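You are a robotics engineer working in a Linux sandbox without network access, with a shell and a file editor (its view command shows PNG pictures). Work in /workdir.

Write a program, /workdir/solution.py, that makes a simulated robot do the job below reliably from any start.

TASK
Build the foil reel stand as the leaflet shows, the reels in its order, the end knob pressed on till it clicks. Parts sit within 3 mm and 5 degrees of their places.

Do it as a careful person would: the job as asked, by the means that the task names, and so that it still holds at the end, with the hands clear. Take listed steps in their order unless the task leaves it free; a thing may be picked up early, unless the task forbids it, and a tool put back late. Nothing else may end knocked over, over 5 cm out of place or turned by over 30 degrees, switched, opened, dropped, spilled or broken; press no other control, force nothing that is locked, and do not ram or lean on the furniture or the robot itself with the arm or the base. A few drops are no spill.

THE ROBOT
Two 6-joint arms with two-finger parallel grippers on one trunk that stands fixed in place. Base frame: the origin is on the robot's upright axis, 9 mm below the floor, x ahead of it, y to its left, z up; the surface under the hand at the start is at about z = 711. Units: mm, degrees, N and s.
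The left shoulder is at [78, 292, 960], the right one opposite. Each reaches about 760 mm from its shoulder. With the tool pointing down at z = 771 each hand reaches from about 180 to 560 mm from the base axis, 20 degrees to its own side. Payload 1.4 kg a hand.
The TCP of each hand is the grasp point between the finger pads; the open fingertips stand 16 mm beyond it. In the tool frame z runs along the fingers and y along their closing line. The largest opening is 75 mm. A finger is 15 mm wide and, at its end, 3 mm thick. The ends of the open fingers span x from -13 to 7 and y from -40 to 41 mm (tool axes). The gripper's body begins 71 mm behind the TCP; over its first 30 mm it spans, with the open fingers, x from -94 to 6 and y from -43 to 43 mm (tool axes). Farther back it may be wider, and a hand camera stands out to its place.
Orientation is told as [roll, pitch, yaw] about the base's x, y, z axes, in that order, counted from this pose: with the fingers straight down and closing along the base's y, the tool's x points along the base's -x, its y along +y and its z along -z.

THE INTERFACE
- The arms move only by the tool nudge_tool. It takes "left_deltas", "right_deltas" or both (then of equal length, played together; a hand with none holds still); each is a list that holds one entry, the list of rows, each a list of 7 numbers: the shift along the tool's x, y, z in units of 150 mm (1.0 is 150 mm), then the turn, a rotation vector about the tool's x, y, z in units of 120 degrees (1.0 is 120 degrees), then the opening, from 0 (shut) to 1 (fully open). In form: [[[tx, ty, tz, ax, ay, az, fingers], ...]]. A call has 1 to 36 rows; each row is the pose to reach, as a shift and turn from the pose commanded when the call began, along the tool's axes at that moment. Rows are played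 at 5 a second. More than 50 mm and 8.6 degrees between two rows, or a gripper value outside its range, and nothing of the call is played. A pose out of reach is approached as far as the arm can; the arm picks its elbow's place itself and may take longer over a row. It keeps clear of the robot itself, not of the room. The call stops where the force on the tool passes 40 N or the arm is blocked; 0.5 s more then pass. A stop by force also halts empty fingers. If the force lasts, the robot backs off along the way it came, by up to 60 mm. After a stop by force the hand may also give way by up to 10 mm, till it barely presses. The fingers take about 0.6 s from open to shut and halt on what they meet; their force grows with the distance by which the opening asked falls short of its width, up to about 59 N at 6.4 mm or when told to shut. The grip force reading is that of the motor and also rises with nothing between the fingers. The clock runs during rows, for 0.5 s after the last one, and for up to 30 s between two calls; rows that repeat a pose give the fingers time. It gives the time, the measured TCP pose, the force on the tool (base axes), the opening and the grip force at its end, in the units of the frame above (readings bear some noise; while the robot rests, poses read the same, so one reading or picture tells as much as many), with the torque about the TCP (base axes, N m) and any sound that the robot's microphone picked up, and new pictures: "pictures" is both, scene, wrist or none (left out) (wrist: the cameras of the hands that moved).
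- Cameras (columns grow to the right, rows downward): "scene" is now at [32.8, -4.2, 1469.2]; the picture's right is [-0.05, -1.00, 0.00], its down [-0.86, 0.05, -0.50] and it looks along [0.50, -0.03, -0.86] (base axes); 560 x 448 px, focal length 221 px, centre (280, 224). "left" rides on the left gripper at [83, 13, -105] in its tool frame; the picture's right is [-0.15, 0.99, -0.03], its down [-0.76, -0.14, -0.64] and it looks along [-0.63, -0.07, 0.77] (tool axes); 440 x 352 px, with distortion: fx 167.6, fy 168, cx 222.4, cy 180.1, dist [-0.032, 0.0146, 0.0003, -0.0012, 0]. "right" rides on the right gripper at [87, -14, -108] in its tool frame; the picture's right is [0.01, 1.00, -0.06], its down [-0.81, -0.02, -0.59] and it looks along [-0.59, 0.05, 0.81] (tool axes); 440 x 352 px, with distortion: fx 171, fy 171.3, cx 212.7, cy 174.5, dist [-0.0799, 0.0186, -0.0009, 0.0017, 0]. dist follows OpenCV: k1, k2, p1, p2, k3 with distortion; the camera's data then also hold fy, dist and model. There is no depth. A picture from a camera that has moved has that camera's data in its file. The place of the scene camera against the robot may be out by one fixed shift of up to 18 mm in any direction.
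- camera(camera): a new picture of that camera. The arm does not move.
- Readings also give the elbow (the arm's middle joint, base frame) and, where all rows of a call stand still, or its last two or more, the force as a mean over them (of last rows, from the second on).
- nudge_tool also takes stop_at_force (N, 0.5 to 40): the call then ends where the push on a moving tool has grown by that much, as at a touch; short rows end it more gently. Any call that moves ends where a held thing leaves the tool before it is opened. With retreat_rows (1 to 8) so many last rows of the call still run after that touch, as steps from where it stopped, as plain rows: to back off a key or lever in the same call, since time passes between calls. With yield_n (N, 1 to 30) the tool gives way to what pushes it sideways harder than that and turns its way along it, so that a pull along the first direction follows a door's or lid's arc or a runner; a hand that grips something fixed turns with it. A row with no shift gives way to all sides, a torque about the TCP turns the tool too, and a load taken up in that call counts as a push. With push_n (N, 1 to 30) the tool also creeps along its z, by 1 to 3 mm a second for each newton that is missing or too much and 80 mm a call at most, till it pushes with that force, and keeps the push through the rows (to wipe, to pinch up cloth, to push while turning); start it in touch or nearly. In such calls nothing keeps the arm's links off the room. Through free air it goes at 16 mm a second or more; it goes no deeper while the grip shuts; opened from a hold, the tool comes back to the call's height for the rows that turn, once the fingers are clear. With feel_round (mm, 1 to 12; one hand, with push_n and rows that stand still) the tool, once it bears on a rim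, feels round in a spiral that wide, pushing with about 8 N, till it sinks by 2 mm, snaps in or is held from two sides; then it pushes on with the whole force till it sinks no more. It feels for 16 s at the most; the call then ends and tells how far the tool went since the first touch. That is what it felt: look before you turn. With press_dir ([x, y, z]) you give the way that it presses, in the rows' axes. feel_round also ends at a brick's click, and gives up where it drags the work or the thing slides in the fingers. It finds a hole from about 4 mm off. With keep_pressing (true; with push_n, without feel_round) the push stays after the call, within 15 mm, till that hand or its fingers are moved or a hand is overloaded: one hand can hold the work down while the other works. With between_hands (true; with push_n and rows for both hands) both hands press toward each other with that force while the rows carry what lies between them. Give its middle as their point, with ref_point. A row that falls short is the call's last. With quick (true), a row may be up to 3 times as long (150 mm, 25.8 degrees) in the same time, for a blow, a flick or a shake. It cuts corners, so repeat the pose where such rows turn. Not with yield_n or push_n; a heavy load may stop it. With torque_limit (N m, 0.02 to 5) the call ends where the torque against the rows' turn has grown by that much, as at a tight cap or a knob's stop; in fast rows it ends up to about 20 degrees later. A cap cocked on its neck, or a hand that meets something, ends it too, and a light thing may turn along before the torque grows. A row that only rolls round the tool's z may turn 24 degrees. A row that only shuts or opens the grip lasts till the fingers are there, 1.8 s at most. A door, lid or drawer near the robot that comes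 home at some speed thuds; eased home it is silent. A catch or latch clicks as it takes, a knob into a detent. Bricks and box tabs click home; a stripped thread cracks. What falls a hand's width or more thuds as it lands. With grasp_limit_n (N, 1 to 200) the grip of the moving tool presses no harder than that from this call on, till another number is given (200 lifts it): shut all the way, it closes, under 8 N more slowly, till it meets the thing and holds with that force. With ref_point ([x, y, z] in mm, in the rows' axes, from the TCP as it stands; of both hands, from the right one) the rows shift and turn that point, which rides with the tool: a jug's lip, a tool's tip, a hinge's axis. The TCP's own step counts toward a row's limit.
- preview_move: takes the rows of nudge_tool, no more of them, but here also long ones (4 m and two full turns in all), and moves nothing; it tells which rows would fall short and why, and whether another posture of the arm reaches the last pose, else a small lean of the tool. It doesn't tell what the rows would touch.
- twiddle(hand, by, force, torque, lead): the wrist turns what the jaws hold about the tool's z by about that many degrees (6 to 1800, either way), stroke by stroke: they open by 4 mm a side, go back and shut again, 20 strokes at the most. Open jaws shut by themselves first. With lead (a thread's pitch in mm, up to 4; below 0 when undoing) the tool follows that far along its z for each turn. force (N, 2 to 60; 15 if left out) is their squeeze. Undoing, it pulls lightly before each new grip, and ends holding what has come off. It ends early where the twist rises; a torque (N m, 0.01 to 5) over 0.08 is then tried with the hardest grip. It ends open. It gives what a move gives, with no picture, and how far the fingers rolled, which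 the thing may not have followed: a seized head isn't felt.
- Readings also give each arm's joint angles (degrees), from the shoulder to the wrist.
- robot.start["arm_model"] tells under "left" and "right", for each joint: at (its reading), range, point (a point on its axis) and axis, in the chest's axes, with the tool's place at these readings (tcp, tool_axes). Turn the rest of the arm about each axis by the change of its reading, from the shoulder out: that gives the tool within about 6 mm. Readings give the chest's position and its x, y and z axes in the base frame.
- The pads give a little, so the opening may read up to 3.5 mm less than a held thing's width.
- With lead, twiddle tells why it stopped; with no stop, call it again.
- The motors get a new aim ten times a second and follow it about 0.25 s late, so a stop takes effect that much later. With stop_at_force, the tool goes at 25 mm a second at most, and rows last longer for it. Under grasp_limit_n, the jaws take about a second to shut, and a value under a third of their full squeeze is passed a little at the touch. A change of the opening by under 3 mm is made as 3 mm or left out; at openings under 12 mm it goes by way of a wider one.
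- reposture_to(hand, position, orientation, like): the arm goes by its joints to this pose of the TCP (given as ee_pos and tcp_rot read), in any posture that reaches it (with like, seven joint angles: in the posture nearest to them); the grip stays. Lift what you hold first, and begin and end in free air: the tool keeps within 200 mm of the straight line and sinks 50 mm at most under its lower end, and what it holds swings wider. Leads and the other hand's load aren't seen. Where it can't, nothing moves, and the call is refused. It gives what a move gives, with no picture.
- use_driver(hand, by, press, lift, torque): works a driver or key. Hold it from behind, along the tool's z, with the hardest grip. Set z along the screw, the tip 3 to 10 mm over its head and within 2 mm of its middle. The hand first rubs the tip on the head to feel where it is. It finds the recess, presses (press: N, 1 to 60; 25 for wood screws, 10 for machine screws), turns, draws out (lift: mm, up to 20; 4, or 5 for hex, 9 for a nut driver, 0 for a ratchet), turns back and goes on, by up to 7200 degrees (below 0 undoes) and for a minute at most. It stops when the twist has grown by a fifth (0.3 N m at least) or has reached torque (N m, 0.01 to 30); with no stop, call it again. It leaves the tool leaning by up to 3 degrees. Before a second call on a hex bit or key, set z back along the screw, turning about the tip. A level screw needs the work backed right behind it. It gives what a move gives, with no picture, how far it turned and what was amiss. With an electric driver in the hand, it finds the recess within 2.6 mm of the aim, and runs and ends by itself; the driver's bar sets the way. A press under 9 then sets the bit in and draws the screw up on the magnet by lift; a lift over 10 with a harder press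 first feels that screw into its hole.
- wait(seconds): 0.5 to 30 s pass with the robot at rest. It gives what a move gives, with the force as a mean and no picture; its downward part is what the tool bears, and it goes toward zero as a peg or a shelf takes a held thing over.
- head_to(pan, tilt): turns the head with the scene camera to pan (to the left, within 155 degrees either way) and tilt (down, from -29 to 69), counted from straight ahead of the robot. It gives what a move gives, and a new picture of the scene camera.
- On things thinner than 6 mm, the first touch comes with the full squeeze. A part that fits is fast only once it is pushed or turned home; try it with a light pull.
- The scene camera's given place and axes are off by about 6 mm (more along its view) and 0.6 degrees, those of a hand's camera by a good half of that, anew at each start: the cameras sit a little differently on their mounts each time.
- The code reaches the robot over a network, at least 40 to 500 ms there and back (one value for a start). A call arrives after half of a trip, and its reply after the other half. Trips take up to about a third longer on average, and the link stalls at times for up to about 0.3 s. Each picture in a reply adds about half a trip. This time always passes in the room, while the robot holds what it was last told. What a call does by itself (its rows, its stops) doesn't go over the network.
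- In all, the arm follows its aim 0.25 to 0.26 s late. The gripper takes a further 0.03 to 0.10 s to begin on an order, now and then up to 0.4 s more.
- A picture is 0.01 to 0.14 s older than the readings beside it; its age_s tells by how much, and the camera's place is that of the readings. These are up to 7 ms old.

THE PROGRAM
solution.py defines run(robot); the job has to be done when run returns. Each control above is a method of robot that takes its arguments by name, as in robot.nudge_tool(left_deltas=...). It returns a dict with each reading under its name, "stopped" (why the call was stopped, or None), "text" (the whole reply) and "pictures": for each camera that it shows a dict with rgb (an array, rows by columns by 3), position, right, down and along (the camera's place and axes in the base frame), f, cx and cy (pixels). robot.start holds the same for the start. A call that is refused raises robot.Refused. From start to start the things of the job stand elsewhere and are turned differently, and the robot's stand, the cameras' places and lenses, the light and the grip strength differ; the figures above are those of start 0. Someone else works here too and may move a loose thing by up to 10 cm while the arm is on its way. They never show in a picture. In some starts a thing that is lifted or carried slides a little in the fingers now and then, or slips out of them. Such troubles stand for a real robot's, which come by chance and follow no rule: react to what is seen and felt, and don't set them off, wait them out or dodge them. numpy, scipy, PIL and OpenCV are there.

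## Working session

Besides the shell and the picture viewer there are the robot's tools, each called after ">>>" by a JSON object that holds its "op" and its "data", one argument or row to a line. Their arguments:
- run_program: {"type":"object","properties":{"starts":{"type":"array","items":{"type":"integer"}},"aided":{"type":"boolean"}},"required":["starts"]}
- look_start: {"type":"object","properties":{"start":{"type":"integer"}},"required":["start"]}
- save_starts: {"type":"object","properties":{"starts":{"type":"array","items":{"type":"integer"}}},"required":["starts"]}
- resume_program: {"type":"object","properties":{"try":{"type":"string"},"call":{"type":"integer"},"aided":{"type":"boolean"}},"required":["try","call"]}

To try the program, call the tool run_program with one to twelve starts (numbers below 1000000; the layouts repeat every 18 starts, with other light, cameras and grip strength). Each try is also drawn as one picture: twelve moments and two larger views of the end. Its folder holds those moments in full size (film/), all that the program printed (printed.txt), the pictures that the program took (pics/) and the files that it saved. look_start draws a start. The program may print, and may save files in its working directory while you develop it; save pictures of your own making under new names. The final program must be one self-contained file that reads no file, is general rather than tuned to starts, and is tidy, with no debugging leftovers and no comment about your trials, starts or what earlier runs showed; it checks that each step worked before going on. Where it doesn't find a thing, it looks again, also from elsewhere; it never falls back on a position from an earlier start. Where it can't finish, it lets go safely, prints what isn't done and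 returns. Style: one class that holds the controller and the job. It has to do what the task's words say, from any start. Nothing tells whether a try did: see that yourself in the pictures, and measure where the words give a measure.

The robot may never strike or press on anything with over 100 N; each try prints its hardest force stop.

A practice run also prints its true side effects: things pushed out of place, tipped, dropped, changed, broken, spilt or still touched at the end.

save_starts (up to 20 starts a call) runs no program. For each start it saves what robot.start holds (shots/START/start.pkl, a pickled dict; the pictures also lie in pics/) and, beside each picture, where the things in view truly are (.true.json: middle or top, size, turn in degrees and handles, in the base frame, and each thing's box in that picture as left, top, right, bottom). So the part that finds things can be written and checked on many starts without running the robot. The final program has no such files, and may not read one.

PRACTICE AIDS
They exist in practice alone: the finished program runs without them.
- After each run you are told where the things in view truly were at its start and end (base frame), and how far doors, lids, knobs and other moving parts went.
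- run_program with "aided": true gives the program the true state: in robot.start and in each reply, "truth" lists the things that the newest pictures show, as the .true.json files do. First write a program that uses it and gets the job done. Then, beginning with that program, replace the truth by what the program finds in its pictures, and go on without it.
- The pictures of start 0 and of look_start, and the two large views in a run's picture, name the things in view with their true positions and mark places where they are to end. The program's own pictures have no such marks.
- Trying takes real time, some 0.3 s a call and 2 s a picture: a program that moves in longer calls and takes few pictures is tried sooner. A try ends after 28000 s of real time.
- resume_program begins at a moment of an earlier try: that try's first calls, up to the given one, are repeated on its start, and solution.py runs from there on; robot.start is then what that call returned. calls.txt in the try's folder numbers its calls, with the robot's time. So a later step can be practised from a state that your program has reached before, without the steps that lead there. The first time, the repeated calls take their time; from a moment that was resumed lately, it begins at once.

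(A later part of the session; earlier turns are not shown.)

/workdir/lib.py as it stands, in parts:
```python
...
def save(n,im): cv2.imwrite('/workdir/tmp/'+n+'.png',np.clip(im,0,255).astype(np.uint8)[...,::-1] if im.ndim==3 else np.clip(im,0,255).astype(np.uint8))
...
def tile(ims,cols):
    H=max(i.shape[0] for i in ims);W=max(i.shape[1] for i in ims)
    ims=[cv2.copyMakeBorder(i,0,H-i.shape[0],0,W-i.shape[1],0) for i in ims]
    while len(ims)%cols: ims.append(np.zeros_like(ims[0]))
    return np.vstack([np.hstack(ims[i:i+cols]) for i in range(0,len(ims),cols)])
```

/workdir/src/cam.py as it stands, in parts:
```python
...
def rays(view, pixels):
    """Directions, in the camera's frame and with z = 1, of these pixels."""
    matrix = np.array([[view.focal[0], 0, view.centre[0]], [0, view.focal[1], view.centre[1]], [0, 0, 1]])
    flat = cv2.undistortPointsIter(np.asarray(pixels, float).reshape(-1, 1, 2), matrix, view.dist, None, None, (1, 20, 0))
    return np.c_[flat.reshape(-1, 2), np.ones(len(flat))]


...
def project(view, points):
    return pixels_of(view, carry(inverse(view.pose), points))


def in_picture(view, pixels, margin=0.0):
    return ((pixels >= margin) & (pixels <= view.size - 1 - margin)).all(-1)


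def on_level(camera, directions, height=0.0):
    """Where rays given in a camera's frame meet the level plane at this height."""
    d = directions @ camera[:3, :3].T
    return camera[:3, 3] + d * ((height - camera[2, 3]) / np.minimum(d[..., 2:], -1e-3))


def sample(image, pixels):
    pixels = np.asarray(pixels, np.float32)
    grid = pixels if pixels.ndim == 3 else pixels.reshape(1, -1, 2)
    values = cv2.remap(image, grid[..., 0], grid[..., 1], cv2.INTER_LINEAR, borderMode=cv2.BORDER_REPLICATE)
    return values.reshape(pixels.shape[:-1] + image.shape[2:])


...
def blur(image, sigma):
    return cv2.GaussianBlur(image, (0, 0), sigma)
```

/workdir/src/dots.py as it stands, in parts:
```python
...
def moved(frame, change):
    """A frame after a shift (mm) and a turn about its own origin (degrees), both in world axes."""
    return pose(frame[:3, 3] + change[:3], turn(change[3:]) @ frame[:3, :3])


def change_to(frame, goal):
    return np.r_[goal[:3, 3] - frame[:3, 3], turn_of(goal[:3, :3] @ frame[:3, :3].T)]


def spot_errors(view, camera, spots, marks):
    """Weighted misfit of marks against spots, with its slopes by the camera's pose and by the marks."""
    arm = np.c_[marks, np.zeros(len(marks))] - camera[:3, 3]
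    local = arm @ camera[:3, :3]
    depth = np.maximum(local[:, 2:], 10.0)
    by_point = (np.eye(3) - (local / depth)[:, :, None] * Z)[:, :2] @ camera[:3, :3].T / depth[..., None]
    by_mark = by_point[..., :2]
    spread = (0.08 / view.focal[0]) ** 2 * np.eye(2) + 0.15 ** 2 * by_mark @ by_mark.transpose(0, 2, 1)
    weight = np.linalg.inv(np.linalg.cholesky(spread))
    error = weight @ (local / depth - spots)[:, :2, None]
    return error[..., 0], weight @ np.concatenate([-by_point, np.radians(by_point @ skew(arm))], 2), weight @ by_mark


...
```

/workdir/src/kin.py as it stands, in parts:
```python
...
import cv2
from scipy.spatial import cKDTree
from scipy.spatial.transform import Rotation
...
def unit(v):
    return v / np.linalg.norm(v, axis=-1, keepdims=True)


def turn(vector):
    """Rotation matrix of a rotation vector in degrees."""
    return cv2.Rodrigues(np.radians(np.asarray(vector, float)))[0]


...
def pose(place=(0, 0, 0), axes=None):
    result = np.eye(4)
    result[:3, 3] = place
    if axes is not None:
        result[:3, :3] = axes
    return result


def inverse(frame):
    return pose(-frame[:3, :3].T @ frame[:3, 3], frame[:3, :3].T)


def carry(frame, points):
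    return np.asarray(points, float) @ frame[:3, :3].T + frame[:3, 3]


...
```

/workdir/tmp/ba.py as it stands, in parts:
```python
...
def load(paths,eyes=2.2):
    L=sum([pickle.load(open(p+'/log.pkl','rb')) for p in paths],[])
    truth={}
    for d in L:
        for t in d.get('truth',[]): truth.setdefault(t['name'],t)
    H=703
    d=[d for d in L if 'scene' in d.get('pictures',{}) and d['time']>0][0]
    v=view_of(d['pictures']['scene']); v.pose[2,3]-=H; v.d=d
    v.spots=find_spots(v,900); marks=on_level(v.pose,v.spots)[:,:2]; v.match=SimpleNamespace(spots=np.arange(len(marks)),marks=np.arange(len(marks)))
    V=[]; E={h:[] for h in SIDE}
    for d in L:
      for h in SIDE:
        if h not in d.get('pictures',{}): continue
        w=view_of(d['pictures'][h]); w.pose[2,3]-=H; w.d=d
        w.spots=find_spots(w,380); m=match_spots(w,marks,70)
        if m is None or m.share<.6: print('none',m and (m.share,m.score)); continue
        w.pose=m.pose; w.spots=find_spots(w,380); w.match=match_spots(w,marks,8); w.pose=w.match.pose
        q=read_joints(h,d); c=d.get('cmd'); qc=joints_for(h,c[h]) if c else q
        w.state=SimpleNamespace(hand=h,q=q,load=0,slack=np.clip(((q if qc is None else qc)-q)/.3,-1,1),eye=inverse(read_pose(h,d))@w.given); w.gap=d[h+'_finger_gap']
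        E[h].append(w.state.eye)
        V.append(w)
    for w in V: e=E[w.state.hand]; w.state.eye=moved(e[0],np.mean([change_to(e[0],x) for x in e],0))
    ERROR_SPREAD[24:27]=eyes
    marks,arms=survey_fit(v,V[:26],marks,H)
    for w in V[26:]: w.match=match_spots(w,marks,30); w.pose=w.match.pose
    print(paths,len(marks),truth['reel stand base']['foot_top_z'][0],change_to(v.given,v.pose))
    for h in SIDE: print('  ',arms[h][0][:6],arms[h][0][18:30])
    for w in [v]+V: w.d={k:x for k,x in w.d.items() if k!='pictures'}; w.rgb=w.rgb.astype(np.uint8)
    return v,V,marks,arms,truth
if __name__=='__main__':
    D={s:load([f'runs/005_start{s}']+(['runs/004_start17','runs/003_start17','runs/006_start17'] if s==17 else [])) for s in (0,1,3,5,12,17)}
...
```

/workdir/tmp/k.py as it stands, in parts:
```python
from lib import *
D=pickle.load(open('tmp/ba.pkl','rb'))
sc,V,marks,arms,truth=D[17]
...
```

View /workdir/tmp/a.png

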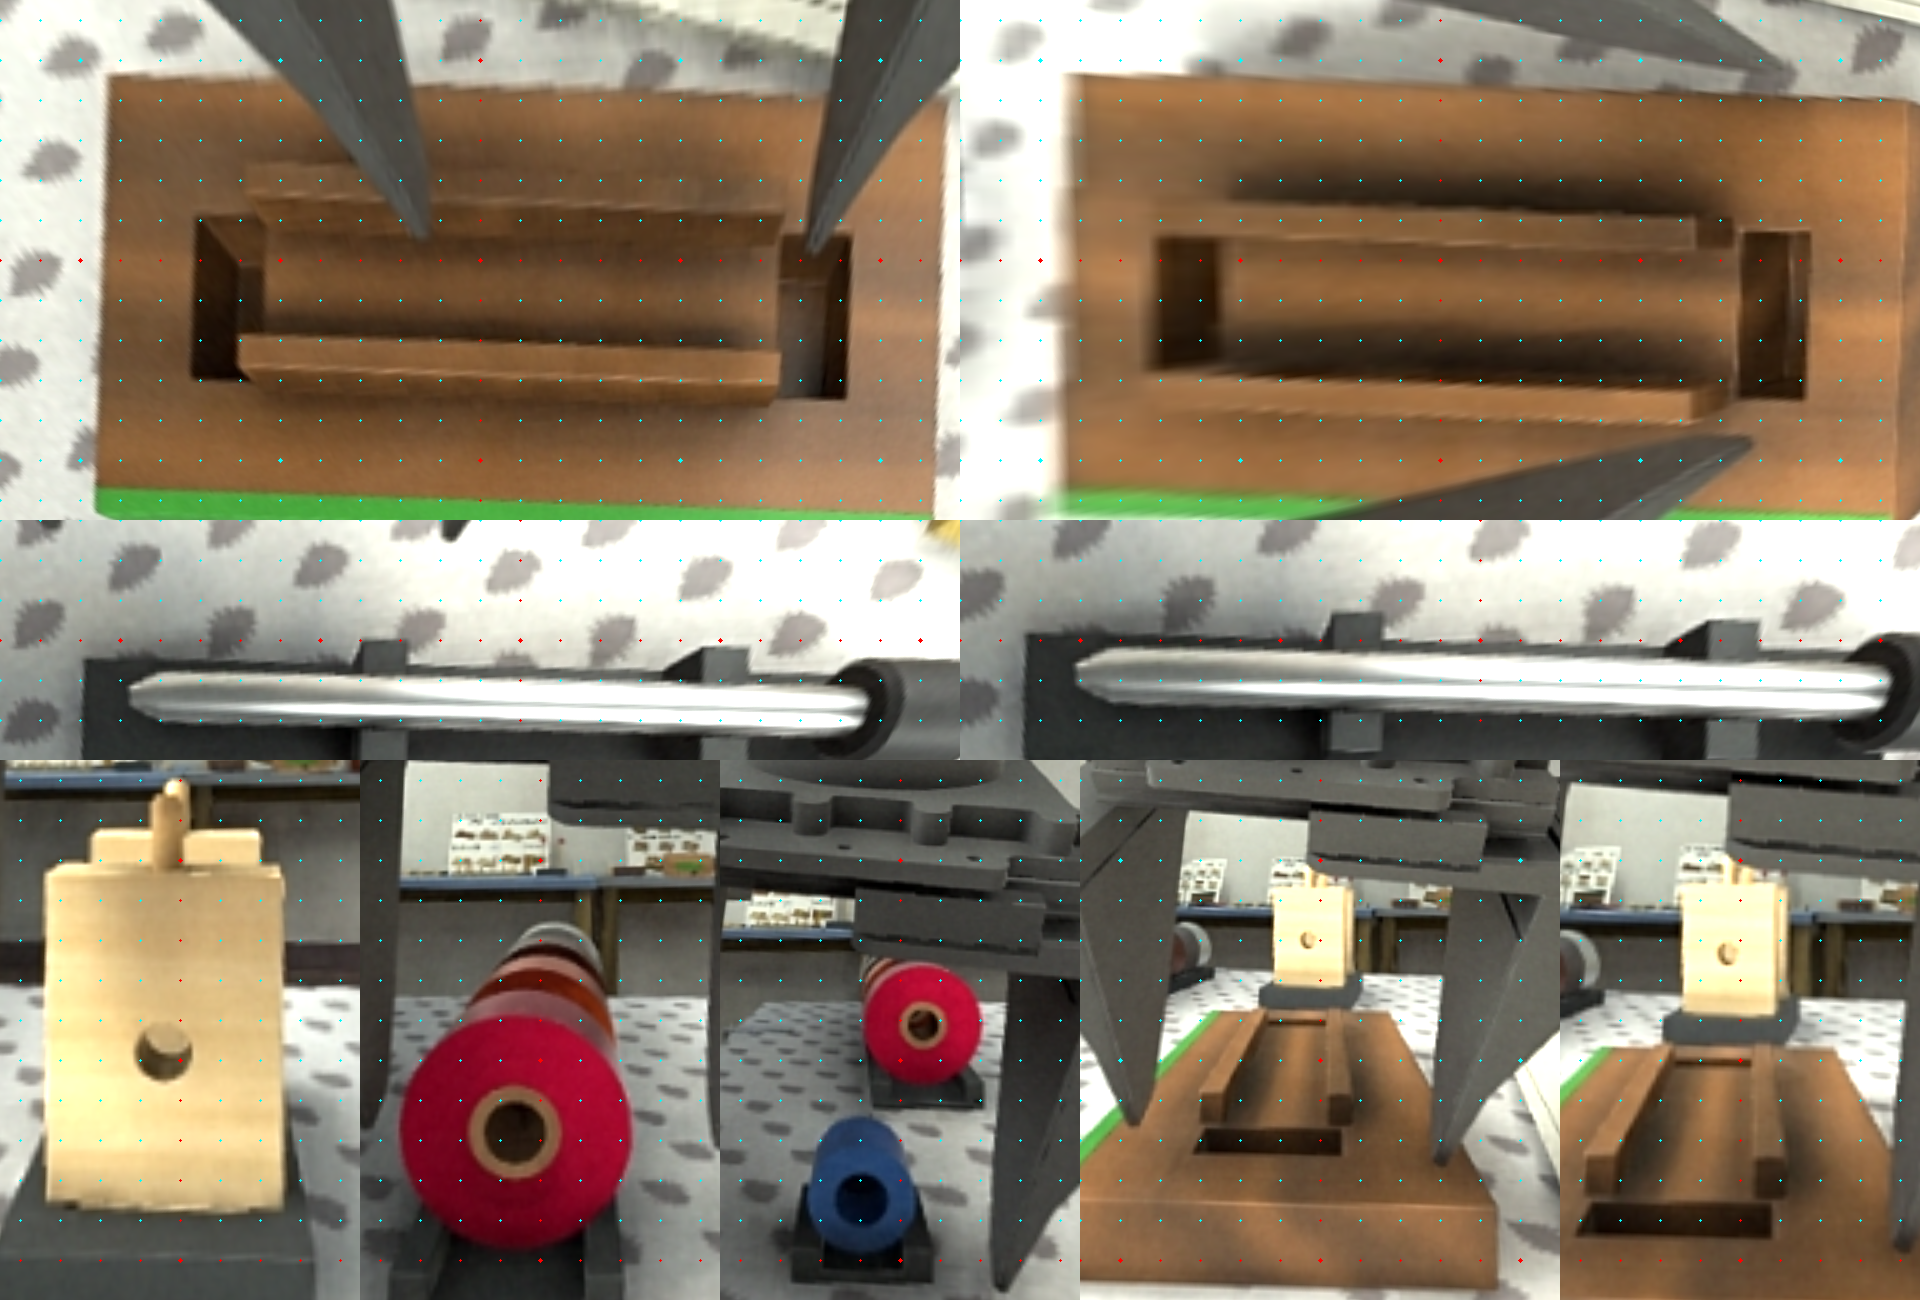

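```bash
cd /workdir; sed -i 's/^from scipy.spatial import cKDTree/from scipy.spatial import ConvexHull, cKDTree/' src/kin.py
cat > src/parts.py <<'EOF'

# Models of the parts at full size; a start's parts are these times one scale. In the stand's frame
# x runs from the knob to the spindle's head, z is up, and the green edge lies at -y.
BASE_TOP, RAIL_TOP, RAIL_IN, RAIL_OUT, RAIL_END = 20.0, 30.0, 14.5, 21.5, 64.0
POCKET_X, POCKET_A, POCKET_B = 73.5, 8.75, 20.75
TENON, CHEEK_TOP, PEG_TOP, PEG_R, HOLE_Z, HOLE_R = 12.0, 80.0, 100.0, 4.0, 35.0, 7.0
REEL_R, REEL_HALF, CORE_R, BORE_R = 28.0, 15.0, 11.5, 7.75
SHAFT, SHAFT_R, HEAD, HEAD_R, CONE = 184.0, 6.0, 20.0, 13.0, 9.0
KNOB_HALF, KNOB_R, SOCKET_R = 11.0, 13.0, 6.3
BAR_A, BAR_B, BAR_C, EYE_X, EYE_R = 92.0, 13.0, 9.0, 73.5, 5.0
BASE_B, STRIPE, STRIPE_LOW, CHEEK_A, CHEEK_B = 55.0, 47.0, 12.0, 8.0, 28.0
COLOURS = {
    'cloth': (185, 185, 185), 'brown': (115, 75, 48), 'pocket': (50, 32, 20), 'green': (62, 140, 55), 'wood': (205, 172, 120),
    'hole': (105, 85, 58), 'yellow': (230, 210, 115), 'red': (150, 14, 40), 'copper': (165, 72, 20), 'dark': (62, 28, 16),
    'silver': (150, 152, 152), 'core': (150, 108, 70), 'blue': (45, 88, 160), 'socket': (18, 35, 70), 'black': (46, 47, 47),
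    'steel': (165, 165, 165), 'hand': (72, 72, 72), 'paper': (215, 213, 195)}
MATERIALS = list(COLOURS)
REELS = ('red', 'copper', 'dark', 'silver')


def solid(material, corners, lines=(), rings=(), tube=None, painted=False):
    """A convex body with the edges that show on it; a painted one only colours a surface."""
    corners = np.array(corners, float)
    planes = np.unique(ConvexHull(corners).equations.round(6), axis=0)
    return SimpleNamespace(material=MATERIALS.index(material), corners=corners, planes=planes, lines=list(lines), rings=list(rings),
                           tube=tube, painted=painted, middle=corners.mean(0),
                           radius=np.linalg.norm(corners - corners.mean(0), axis=1).max())


def box(material, xs, ys, zs, painted=False, plain=False):
    corners = np.array([[x, y, z] for x in xs for y in ys for z in zs], float)
    pairs = [(a, b) for a in range(8) for b in range(a) if a ^ b in (1, 2, 4) and not (painted and (a & b & 1) == 0)]
    return solid(material, corners, [] if plain else [(corners[a], corners[b]) for a, b in pairs], painted=painted)


def circle(centre, axis, radius, count):
    first = unit(np.cross(axis, Y))
    angles = np.arange(count)[:, None] * 2 * np.pi / count
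    return centre + radius * (np.cos(angles) * first + np.sin(angles) * np.cross(axis, first))


def rod(material, start, end, radius, end_radius=None, painted=False, rims=(0, 1)):
    ends, radii = np.array([start, end], float), (radius, end_radius or radius)
    axis = unit(ends[1] - ends[0])
    corners = np.vstack([circle(at, axis, r, 32 if radius > 20 else 20) for at, r in zip(ends, radii)])
    return solid(material, corners, rings=[(ends[k], axis, radii[k]) for k in rims], tube=None if painted else (ends, radii), painted=painted)


def bore(material, half, radius, middle=(0, 0, 0), axis=X):
    return rod(material, middle - half * axis, middle + half * axis, radius, painted=True)


def shape_of(kind):
    if kind == 'base':
        shape = [box('brown', (-105, 105), (-BASE_B, BASE_B), (0, BASE_TOP)),
                 box('green', (-104.9, 104.9), (-BASE_B - 0.05, -STRIPE), (STRIPE_LOW, BASE_TOP + 0.05), True, True)]
        shape[1].lines = [(np.array([-104, -STRIPE, BASE_TOP]), np.array([104, -STRIPE, BASE_TOP]))]
        for s in (-1, 1):
            shape += [box('brown', (-RAIL_END, RAIL_END), (s * RAIL_IN, s * RAIL_OUT), (BASE_TOP, RAIL_TOP)),
                      box('pocket', (s * POCKET_X - POCKET_A, s * POCKET_X + POCKET_A), (-POCKET_B, POCKET_B), (19, BASE_TOP + 0.05), True)]
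        return shape
    if kind == 'cheek':
        return [box('wood', (-CHEEK_A, CHEEK_A), (-CHEEK_B, CHEEK_B), (0, CHEEK_TOP)),
                box('wood', (-CHEEK_A, CHEEK_A), (-20, 20), (-TENON, 0)),
                rod('wood', Z * CHEEK_TOP, Z * (PEG_TOP - 3), PEG_R, rims=()),
                rod('wood', Z * (PEG_TOP - 3), Z * PEG_TOP, PEG_R, 2.0, rims=(1,)), bore('hole', CHEEK_A + 0.05, HOLE_R, Z * HOLE_Z)]
    if kind in REELS:
        return [rod(kind, -X * REEL_HALF, X * REEL_HALF, REEL_R), bore('core', REEL_HALF + 0.05, CORE_R), bore('pocket', REEL_HALF + 0.1, BORE_R)]
    if kind == 'spindle':
        return [rod('steel', -X * (SHAFT - CONE), X * 0, SHAFT_R, rims=(1,)), rod('black', X * 0, X * HEAD, HEAD_R),
                rod('steel', -X * (SHAFT - CONE), -X * SHAFT, SHAFT_R, 2.4, rims=(1,))]
    if kind == 'knob':
        return [rod('blue', -X * KNOB_HALF, X * KNOB_HALF, KNOB_R), rod('socket', X * 0, X * (KNOB_HALF + 0.05), SOCKET_R, painted=True, rims=(1,))]
    if kind == 'bar':
        return [box('yellow', (-BAR_A, BAR_A), (-BAR_B, BAR_B), (-BAR_C, BAR_C))] + [bore('hole', BAR_C + 0.05, EYE_R, X * s * EYE_X, Z) for s in (-1, 1)]
    if kind == 'cheek rack':
        return [box('black', (-CR_A, CR_A), (-CR_B, CR_B), (0, CR_C))]
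    if kind == 'reel rack':
        return [box('black', (-RR_A, RR_A), (-RR_B, RR_B), (0, 4))] + [box('black', (-RR_A, RR_A), (s * 18, s * RR_B), (4, RR_C)) for s in (-1, 1)]
    if kind == 'knob rack':
        return [box('black', (-KR_A, KR_A), (-KR_B, KR_B), (0, 3))] + [box('black', (-KR_A, KR_A), (s * 9.5, s * KR_B), (3, KR_C)) for s in (-1, 1)]
    return [box('black', (SR_0, SR_1), (-SR_B, SR_B), (0, 4))] + [
        box('black', (x - 6, x + 6), (s * 6.5, s * SR_B), (4, SR_C)) for x in (SR_X0, SR_X1) for s in (-1, 1)]


CR_A, CR_B, CR_C, RR_A, RR_B, RR_C, KR_A, KR_B, KR_C = 62.0, 38.0, 16.0, 131.0, 26.0, 12.0, 16.0, 16.0, 8.0
SR_0, SR_1, SR_B, SR_C, SR_X0, SR_X1 = -196.0, 12.0, 16.0, 20.0, -122.0, -36.0


def finger_shape(gap, side):
    """One finger in the tool's frame: its pointed end, its middle and its root."""
    def corners(*rows):
        return np.array([[x, side * (gap / 2 + y), z] for z, near, far, thick in rows for x in (near, far) for y in (0, thick)])

    tip, pad, neck, root, heel = (16, 5, -3, 2), (-13, 8, -26, 8.5), (-40, 10, -49, 19), (-55, 12, -92, 24), (-68, 12, -92, 24)
    return [solid('hand', corners(tip, pad)), solid('hand', corners(pad, neck)), solid('hand', corners(neck, root, heel))]


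def hand_shape(gap):
    return finger_shape(gap, 1) + finger_shape(gap, -1) + [
        box('hand', (-94, 3), (-43, 43), (-95, -71), plain=True), box('hand', (-45, 11), (-gap / 2 - 22, 38 - gap / 2), (-76, -63), plain=True),
        solid('hand', rod('hand', (-44, 0, -95), (-44, 0, -200), 31).corners)]


def thing(kind, frame, scale=1.0):
    return SimpleNamespace(kind=kind, pose=frame, scale=scale, shape=shape_of(kind))


def placed(item):
    """The matrix that takes a model's points to the table's frame."""
    return item.pose @ np.diag([item.scale] * 3 + [1.0])


def cast(items, origin, directions):
    """For each unit ray: the distance to the first surface, its material, and the number of its thing."""
    distance = origin[2] / np.maximum(-directions[:, 2], 1e-6)
    material, owner = np.zeros(len(directions), int), np.full(len(directions), -1)
    for number, item in enumerate(items):
        start, along = carry(inverse(item.pose), origin) / item.scale, directions @ item.pose[:3, :3]
        for body in item.shape:
            offset = body.middle - start
            near = np.nonzero(offset @ offset - (along @ offset) ** 2 < body.radius ** 2)[0]
            if len(near) == 0:
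                continue
            rate = along[near] @ body.planes[:, :3].T
            reach = -item.scale * (body.planes[:, :3] @ start + body.planes[:, 3]) / np.where(rate == 0, 1e-12, rate)
            enter, leave = np.where(rate < 0, reach, -np.inf).max(1), np.where(rate >= 0, reach, np.inf).min(1)
            hit = (enter < leave) & (enter > 0) & (enter < distance[near])
            distance[near[hit]], material[near[hit]], owner[near[hit]] = enter[hit], body.material, number
    return distance, material, owner


def edge_points(item, eye, spacing):
    """Points on a thing's edges and outlines as seen from eye, with the edges' directions."""
    eye = carry(inverse(item.pose), eye) / item.scale
    points, tangents = [], []
    for body in item.shape:
        lines = list(body.lines)
        if body.tube:
            ends, radii = body.tube
            axis = unit(ends[1] - ends[0])
            across = np.cross(axis, eye - ends[0])
            away = np.linalg.norm(across)
            cosine = (radii[0] + (radii[1] - radii[0]) * ((eye - ends[0]) @ axis) / np.linalg.norm(ends[1] - ends[0])) / max(away, 1e-6)
            if abs(cosine) < 0.95:
                outward = [cosine * np.cross(across, axis) / away + s * np.sqrt(1 - cosine ** 2) * across / away for s in (-1, 1)]
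                lines += [(ends[0] + radii[0] * out, ends[1] + radii[1] * out) for out in outward]
        for start, end in lines:
            count = max(1, int(np.linalg.norm(end - start) / spacing))
            points.append(start + (np.arange(count)[:, None] + 0.5) / count * (end - start))
            tangents.append(np.tile(unit(end - start), (count, 1)))
        for centre, axis, radius in body.rings:
            points.append(circle(centre, axis, radius, max(8, int(8 * radius / spacing))))
            tangents.append(np.cross(axis, points[-1] - centre) / radius)
    return carry(placed(item), np.vstack(points)), np.vstack(tangents) @ item.pose[:3, :3].T

EOF
cat > src/fit.py <<'EOF'

# Fitting models to pictures by their edges. Brightness counts less than hue, as the cloth is spotted in grey.
OPPONENT = np.array([[0.2, 0.2, 0.2], [0.8, -0.8, 0], [0.45, 0.45, -0.9]], np.float32)
PALETTE = np.array(list(COLOURS.values()), float)
STEP = 0.5


def opponent(view):
    """The picture, white-balanced on the cloth, as brightness and two colour differences."""
    if not hasattr(view, 'opponent'):
        view.white = np.full(3, 185.0, np.float32)
        if len(view.spots) > 5:
            between = project(view, on_level(view.pose, view.spots) + [9, 9, 0])
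            colours = sample(view.rgb, between)
            unclipped = colours[colours.max(1) <= max(245, np.percentile(colours.max(1), 20))]
            view.white = np.median(unclipped / unclipped.mean(1, keepdims=True), 0) * np.median(colours)
        view.even = view.rgb * (185 / view.white).astype(np.float32)
        view.opponent = blur(view.even @ OPPONENT.T, 0.6)
    return view.opponent


def edge_probes(view, items, others, reach):
    """Visible edge points of some things, and how much each offset across the edge looks like it."""
    eye = view.pose[:3, 3]
    found = [edge_points(item, eye, max(2.0, 2.2 * np.linalg.norm(item.pose[:3, 3] - eye) / view.focal[0])) for item in items]
    points, tangents = (np.vstack(column) for column in zip(*found))
    pixels = project(view, points)
    along = project(view, points + 0.1 * tangents) - pixels
    size = np.linalg.norm(along, axis=1) * 10 * np.linalg.norm(points - eye, axis=1) / view.focal[0]
    keep = in_picture(view, pixels, 3) & (size > 0.1) & (points[:, 2] > -1)
    if keep.sum() < 4:
        return None
    points, pixels, along, size = points[keep], pixels[keep], unit(along[keep]), size[keep]
    normals = along[:, ::-1] * [1, -1]
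    beside = pixels + np.array([-0.35, 0.35, -1.8, 1.8, -4, 4])[:, None, None] * normals
    distance, material, _ = (a.reshape(6, -1) for a in cast(items + others, eye, unit(rays(view, beside)) @ view.pose[:3, :3].T))
    colours = (PALETTE @ OPPONENT.T)[material]
    jump = colours[1] - colours[0]
    keep = distance[:2].min(0) > np.linalg.norm(points - eye, axis=1) * 0.97
    keep &= (material[0] == material[2]) & (material[1] == material[3]) & (material[0] != material[1])
    if items[0].kind != 'hand':
        keep &= (material != MATERIALS.index('hand'))[:4].all(0) | (material[:2] == MATERIALS.index('hand')).any(0)
    if keep.sum() < 4:
        return None
    points, pixels, along, normals, jump, size, material = (a[keep] for a in (points, pixels, along, normals, jump, size, material.T))
    offsets = np.arange(-reach - 1, reach + 1.01, STEP)
    line = pixels[:, None] + offsets[:, None] * normals[:, None]
    profile = sum(sample(opponent(view), line + shift * along[:, None]) for shift in (-0.9, 0, 0.9)) / 3
    slope = profile[:, 2:] - profile[:, :-2]
    # Where hue differs, light and shade may turn the step in brightness either way.
    hued = np.linalg.norm(jump[:, 1:], axis=1) > 25
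    vague = ~hued & (np.linalg.norm(jump, axis=1) < 35)
    signed = np.einsum('nkc,nc->nk', slope, unit(jump * np.where(hued[:, None], [0.3, 1, 1], 1)))
    response = np.where(vague[:, None], np.linalg.norm(slope, axis=2), np.maximum(signed, 0))
    strength = response / (response + np.maximum(0.07 * np.linalg.norm(jump, axis=1, keepdims=True), 4))
    peak = np.zeros(response.shape, bool)
    peak[:, 1:-1] = (response[:, 1:-1] > response[:, :-2]) & (response[:, 1:-1] >= response[:, 2:]) & (strength[:, 1:-1] > 0.3)
    before, after = np.roll(response, 1, 1), np.roll(response, -1, 1)
    at = offsets[1:-1] + STEP * np.clip((after - before) / (2 * np.maximum(2 * response - before - after, 1e-6)), -1, 1)
    by_point = np.stack([((project(view, points + 0.1 * axis) - pixels) * normals).sum(1) * 10 for axis in (X, Y, Z)], 1)
    return dict(points=points, by_point=by_point, strength=strength, merit=strength * peak, at=at, pixels=pixels, normals=normals,
                weight=np.minimum(size, 1) * np.where(vague, 0.3, 1))


def best_guess(slope, probes, spread):
    """The change of pose, drawn from this spread, that puts the most edges where the pictures have them."""
    draws = np.random.default_rng(0).standard_normal((400, len(spread)))
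    strength, middle, mean = probes['strength'], probes['strength'].shape[1] // 2, np.zeros(len(spread))
    for width in (3.0, 2.0, 1.0, 0.6):
        smooth = np.pad(cv2.GaussianBlur(strength ** 2, (15, 1), width), ((0, 0), (1, 1)))
        tries = np.vstack([mean, mean + draws @ np.linalg.cholesky(spread).T])
        column = np.clip(np.rint(slope @ tries.T / STEP).astype(int) + middle + 1, 0, smooth.shape[1] - 1)
        best = tries[np.argsort(-probes['weight'] @ np.take_along_axis(smooth, column, 1))[:16]]
        mean, spread = best[0], np.cov(best.T) + 0.05 * spread
    return mean


def fit_things(views, items, others, spread, scale_spread=1e-3):
    """Moves some things, as one body, onto their edges in the views.

    spread is the covariance of the first thing's shift and turn. Gives the share of the edge points
    that are borne out, their number, and the covariance that is left.
    """
    prior = np.diag(np.r_[np.full(6, 1e-6), scale_spread ** 2])
    prior[:6, :6] += spread
    total, result = np.zeros(7), SimpleNamespace(share=0.0, count=0, spread=spread, change=np.zeros(6))
    for reach, width in ((14, 1.0), (6, 0.15), (3, 0), (3, 0)):
        found = [p for p in (edge_probes(view, items, others + view.hands, reach) for view in views) if p]
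        if not found:
            break
        probes = {key: np.concatenate([p[key] for p in found]) for key in found[0]}
        origin, by_point, rows = items[0].pose[:3, 3].copy(), probes['by_point'], np.arange(len(probes['at']))
        slope = np.c_[by_point, np.radians(np.cross(probes['points'] - origin, by_point)),
                      ((probes['points'] - origin * [1, 1, 0]) * by_point).sum(1) / 100]
        change = best_guess(slope, probes, prior * width) if width else np.zeros(7)
        for gate in (1.5, 1.0, 0.7, 0.5):
            apart = probes['at'] - (slope @ change)[:, None]
            merit = probes['merit'] ** 2 / (1 + (apart / gate / 1.5) ** 2) ** 2
            pick = merit.argmax(1)
            weight = probes['weight'] * merit[rows, pick] / 0.45 ** 2
            firmness = slope.T @ (slope * weight[:, None]) + np.linalg.inv(prior)
            change = np.linalg.solve(firmness, slope.T @ (weight * probes['at'][rows, pick]) - np.linalg.solve(prior, total))
        total += change
        motion = moved(pose(origin), change[:6]) @ pose(-origin)
        for item in items:
            item.pose = motion @ moved(item.pose, np.r_[(item.pose[:3, 3] - origin * [1, 1, 0]) * change[6] / 100, 0, 0, 0])
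            item.scale *= 1 + change[6] / 100
        borne = (np.abs(apart[rows, pick]) < 0.9) & (probes['merit'][rows, pick] > 0.4)
        result = SimpleNamespace(share=np.average(borne, weights=probes['weight']), count=probes['weight'].sum(),
                                 spread=np.linalg.inv(firmness)[:6, :6], change=total[:6], probes=probes, apart=apart[rows, pick], borne=borne)
    return result


def spread_of(*deviations, axes=None):
    """A pose's covariance from six deviations along these axes."""
    basis = np.kron(np.eye(2), np.eye(3) if axes is None else axes[:3, :3])
    return basis @ np.diag(np.square(deviations)) @ basis.T

EOF
cat >> lib.py <<'EOF'
def draw(v,items,sc=3,crop=None,rot=True,allv=False):
    im=cv2.resize(np.clip(v.rgb,0,255).astype(np.uint8),None,fx=sc,fy=sc,interpolation=cv2.INTER_CUBIC); eye=v.pose[:3,3]; PP=[]
    for it in items:
        if not any(b.lines or b.rings for b in it.shape): continue
        P,_=edge_points(it,eye,max(1,1.5*np.linalg.norm(it.pose[:3,3]-eye)/v.focal[0])); d,_,_=cast(items+getattr(v,'hands',[]),eye,unit(P-eye))
        p=project(v,P[allv|(d>np.linalg.norm(P-eye,axis=1)-2)]); p=p[in_picture(v,p)]; PP.append(p)
        for x,y in ((p+.5)*sc).astype(int): im[y,x]=(0,255,255)
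    if crop and len(PP[0]):
        c=((PP[0].min(0)+PP[0].max(0))/2*sc).astype(int); c=np.clip(c,crop//2,np.array(im.shape[1::-1])-crop//2); im=im[c[1]-crop//2:c[1]+crop//2,c[0]-crop//2:c[0]+crop//2]
    return np.ascontiguousarray(im[::-1,::-1]) if rot and v.size[0]==440 else im
EOF
cat > tmp/dims.py <<'EOF'
import lib
from lib import *
D=pickle.load(open('tmp/ba.pkl','rb'))
def setup(s):
    sc,V,marks,arms,truth=D[s]
    for w in V:
        w.rgb=w.rgb.astype(np.float32); w.tool=w.pose@inverse(moved(w.state.eye,arms[w.state.hand][0][24:30]))
        w.hands=[SimpleNamespace(kind='hand',pose=w.tool,scale=1,shape=hand_shape(max(w.gap,0)))]
    sc.hands=[]; sc.rgb=sc.rgb.astype(np.float32)
    H=truth['reel stand base']['foot_top_z'][0]; k=truth['reel stand base']['size'][0]/210
    g=moved(sc.given,np.r_[0,0,-H,0,0,0])
    def at(n,z):
        p=np.array(truth[n]['centre'])-[0,0,H]; p=on_level(sc.pose,carry(inverse(g),p),p[2]); p[2]=z; return p
    dy=change_to(g,sc.pose)[5]; ky=truth['stand cheek']['yaw']+dy; K=turn(Z*ky); T={}
    T['base']=thing('base',pose(at('reel stand base',0),turn(Z*(truth['reel stand base']['yaw']+dy))),k)
    T['bar']=thing('bar',pose(at('top bar',9*k),turn(Z*(truth['top bar']['yaw']+dy))),k)
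    p=at('stand cheek',16*k); T['c0']=thing('cheek',pose(p,K),k); T['c1']=thing('cheek',pose(p+K[:,0]*70*k,K),k); T['cr']=thing('cheek rack',pose((p+K[:,0]*35*k)*[1,1,0],K),k)
    for r in REELS: T[r]=thing(r,pose(at(r+' foil reel',34.5*k),K),k)
    T['rr']=thing('reel rack',pose((at('red foil reel',0)+at('silver foil reel',0))/2,K),k)
    T['knob']=thing('knob',pose(at('blue end knob',17*k),K),k); T['kr']=thing('knob rack',pose(at('blue end knob',0),K),k)
    p=at('steel spindle',21*k)+K[:,0]*82*k; T['spindle']=thing('spindle',pose(p,K),k); T['sr']=thing('spindle rack',pose(p*[1,1,0],K),k)
    return sc,V,T,k
def dimfit(V,it,others,names,spread):
    G=lib.__dict__
    for rnd in range(3):
        fit_things(V,[it],others,spread); A=[];b=[];W=[]
        for v in V:
            p=edge_probes(v,[it],others+v.hands,3)
            if not p: continue
            eye=v.pose[:3,3]; m=p['merit']**2/(1+(p['at']/1.5)**2)**2; k=m.argmax(1); r=np.arange(len(k))
            P0,T0=edge_points(it,eye,.25); i0=cKDTree(P0).query(p['points'])[1]; cols=[]
            for n in names:
                G[n]+=.02; P1,T1=edge_points(thing(it.kind,it.pose,it.scale),eye,.25); G[n]-=.02
                d=P1[cKDTree(P1).query(P0[i0])[1]]-P0[i0]; d-=T0[i0]*(d*T0[i0]).sum(1)[:,None]; cols.append((np.clip(d/.02,-1,1)*p['by_point']).sum(1))
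            A.append(np.c_[p['by_point'],np.radians(np.cross(p['points']-it.pose[:3,3],p['by_point'])),np.array(cols).T]); b.append(p['at'][r,k]); W.append(m[r,k]*p['weight']/.2)
        A=np.vstack(A);b=np.concatenate(b);W=np.concatenate(W); H=A.T@(A*W[:,None])+np.eye(A.shape[1])/9; H[:6,:6]+=np.linalg.inv(spread+1e-6*np.eye(6))
        x=np.linalg.solve(H,A.T@(W*b)); it.pose=moved(it.pose,x[:6])
        for n,d in zip(names,x[6:]): G[n]+=d
        it.shape=shape_of(it.kind)
    print(it.kind,'z %.2f'%(it.pose[2,3]/it.scale),*['%s %.2f(%.2f)'%(n,G[n],e) for n,e in zip(names,np.sqrt(np.diag(np.linalg.inv(H)))[6:])])
if __name__=='__main__':
  for s in map(int,sys.argv[1:]):
    sc,V,T,k=setup(s); O=lambda n:[t for m,t in T.items() if m!=n]
    for n in T:
        r=fit_things(V[2:26:3]+[sc],[T[n]],O(n),spread_of(5,5,0,0,0,1.5),1 if n=='base' else 1e-3)
        if n=='base':
            print('scale',k,T[n].scale)
            for t in T.values(): t.scale=T[n].scale
        print(n,'%.2f %d'%(r.share,r.count),r.change[:2],end='; ')
    print()
    def near(n,W): return sorted([w for w in W if in_picture(w,project(w,T[n].pose[:3,3]))],key=lambda w:np.linalg.norm(w.pose[:3,3]-T[n].pose[:3,3]))[:9]
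    fl=spread_of(.5,.5,0,0,0,.5); up=spread_of(.5,.5,.5,0,0,.5)
    dimfit(near('base',V[:30]),T['base'],O('base'),'BASE_TOP BASE_B STRIPE POCKET_X POCKET_A POCKET_B'.split(),fl)
    dimfit(near('bar',V[:26]),T['bar'],O('bar'),'BAR_A BAR_B BAR_C EYE_X EYE_R'.split(),fl)
    for n,names,sp in [('cr','CR_A CR_B CR_C',fl),('c1','CHEEK_A CHEEK_B CHEEK_TOP PEG_TOP PEG_R HOLE_Z HOLE_R',up),('red','REEL_R REEL_HALF CORE_R BORE_R',up),('rr','RR_A RR_B RR_C',fl),('knob','KNOB_HALF KNOB_R SOCKET_R',up),('kr','KR_A KR_B KR_C',fl),('spindle','SHAFT SHAFT_R HEAD HEAD_R CONE',up),('sr','SR_0 SR_B SR_C SR_X0 SR_X1',fl)]:
        dimfit(near(n,V),T[n],O(n),names.split(),sp)
    for a,b in [('sr','spindle'),('kr','knob'),('rr','red'),('rr','silver'),('cr','c0'),('cr','c1'),('rr','kr'),('rr','sr'),('rr','cr')]: print(a,b,(inverse(T[a].pose)@T[b].pose)[:3,3],end='; ')
    for t in T.values(): t.shape=shape_of(t.kind)
    if s==17: save('a',tile([draw(near(n,V[:30] if n in('base','bar') else V)[i],[T[n]]+O(n),3,480) for n in ('base','c1','red','spindle') for i in (0,1)],4))
EOF
time ./py tmp/dims.py 17 12
```

```text
scale 0.9571428571428572 0.9548431068095804
base 0.95 1492 [ 20.24 -13.01]; bar 0.66 288 [ -3.13 -11.54]; c0 0.76 360 [20.38 -7.29]; c1 0.68 503 [21.97 -7.6 ]; cr 0.66 427 [23.37 -8.47]; red 0.72 432 [15.84 -9.77]; copper 0.65 347 [15.21 -9.8 ]; dark 0.64 283 [15.48 -8.23]; silver 0.79 113 [15.79 -7.15]; rr 0.49 322 [ 6.08 -8.34]; knob 0.93 190 [ 15.44 -12.12]; kr 0.97 158 [ 15.28 -11.86]; spindle 0.66 268 [ 15.71 -15.17]; sr 0.92 338 [ 15.54 -11.01]; 
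base z 0.00 BASE_TOP 20.12(0.06) BASE_B 54.69(0.05) STRIPE 48.96(0.05) POCKET_X 73.34(0.07) POCKET_A 8.84(0.07) POCKET_B 20.96(0.11)
bar z 9.02 BAR_A 92.73(0.64) BAR_B 13.20(0.05) BAR_C 7.70(0.29) EYE_X 80.28(1.04) EYE_R 11.93(0.85)
cheek rack z 0.00 CR_A 59.73(0.07) CR_B 35.01(0.12) CR_C 19.87(0.19)
cheek z 17.74 CHEEK_A 7.93(0.08) CHEEK_B 28.13(0.06) CHEEK_TOP 80.61(0.44) PEG_TOP 99.48(0.50) PEG_R 3.90(0.21) HOLE_Z 39.10(0.42) HOLE_R 6.66(0.11)
red z 34.83 REEL_R 27.57(0.04) REEL_HALF 15.02(0.07) CORE_R 11.22(0.06) BORE_R 7.29(0.07)
reel rack z 0.00 RR_A 131.87(0.38) RR_B 26.08(0.18) RR_C 12.77(0.36)
knob z 17.32 KNOB_HALF 10.46(0.06) KNOB_R 12.91(0.04) SOCKET_R 6.25(0.07)
knob rack z 0.00 KR_A 16.20(0.07) KR_B 16.63(0.04) KR_C 8.70(0.18)
spindle z 21.67 SHAFT 179.76(0.25) SHAFT_R 5.91(0.02) HEAD 23.77(0.12) HEAD_R 12.61(0.04) CONE 7.30(0.61)
spindle rack z 0.00 SR_0 -196.63(0.39) SR_B 15.81(0.02) SR_C 21.09(0.14) SR_X0 -117.63(0.51) SR_X1 -33.00(0.64)
sr spindle [ 0.05 -0.09 20.69]; kr knob [ 0.44 -0.11 16.54]; rr red [94.18  8.89 33.26]; rr silver [-91.62   9.4   33.02]; cr c0 [-32.83  -0.16  15.31]; cr c1 [34.13  1.23 16.94]; rr kr [226.22 -21.44  -0.  ]; rr sr [503.59 -22.52  -0.  ]; rr cr [-18.19 164.71   0.  ]; scale 0.9952380952380953 0.9956002771895163
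base 0.52 992 [-16.97  11.9 ]; bar 0.59 87 [ 8.37 -9.1 ]; c0 0.85 217 [22.04  6.43]; c1 0.86 251 [22.36  6.85]; cr 0.99 281 [22.7   6.42]; red 0.92 265 [18.59  3.8 ]; copper 0.88 230 [17.88  4.91]; dark 0.78 221 [18.02  6.24]; silver 0.87 161 [17.99  7.34]; rr 0.37 518 [14.1  -0.96]; knob 0.98 99 [17.59  0.96]; kr 1.00 91 [18.28  0.75]; spindle 0.57 83 [18.21 -1.96]; sr 0.93 206 [19.45  1.82]; 
base z 0.00 BASE_TOP 20.29(0.12) BASE_B 54.93(0.04) STRIPE 48.64(0.05) POCKET_X 73.66(0.24) POCKET_A 8.47(0.26) POCKET_B 19.99(0.30)
bar z 9.00 BAR_A 92.43(1.15) BAR_B 12.92(0.28) BAR_C 8.54(0.26) EYE_X 83.77(0.61) EYE_R 6.08(0.54)
cheek rack z 0.00 CR_A 59.49(0.10) CR_B 34.59(0.16) CR_C 20.17(0.31)
cheek z 17.20 CHEEK_A 7.70(0.14) CHEEK_B 27.97(0.18) CHEEK_TOP 80.78(0.54) PEG_TOP 99.32(0.60) PEG_R 4.03(0.27) HOLE_Z 39.25(0.61) HOLE_R 6.21(0.23)
red z 34.45 REEL_R 27.15(0.12) REEL_HALF 14.83(0.14) CORE_R 10.95(0.19) BORE_R 6.91(0.26)
reel rack z 0.00 RR_A 131.01(0.28) RR_B 24.05(0.13) RR_C 11.65(0.48)
knob z 17.41 KNOB_HALF 10.67(0.10) KNOB_R 12.77(0.10) SOCKET_R 7.62(0.52)
knob rack z 0.00 KR_A 16.08(0.11) KR_B 16.61(0.49) KR_C 7.54(0.88)
spindle z 20.97 SHAFT 179.39(0.49) SHAFT_R 4.86(0.06) HEAD 22.55(0.45) HEAD_R 12.71(0.13) CONE 9.92(2.01)
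spindle rack z 0.00 SR_0 -197.07(0.54) SR_B 16.04(0.05) SR_C 19.75(1.65) SR_X0 -114.97(1.51) SR_X1 -30.96(1.77)
sr spindle [-0.41 -0.02 20.88]; kr knob [ 0.59 -0.55 17.33]; rr red [86.82 -0.45 34.3 ]; rr silver [-98.38  -0.62  34.34]; cr c0 [-34.32   0.19  15.92]; cr c1 [34.87 -0.38 17.13]; rr kr [218.87 -29.85   0.  ]; rr sr [501.03 -30.37   0.  ]; rr cr [-25.77 154.66   0.  ]; 
real	0m24.687s
user	0m24.252s
sys	0m0.432s
```

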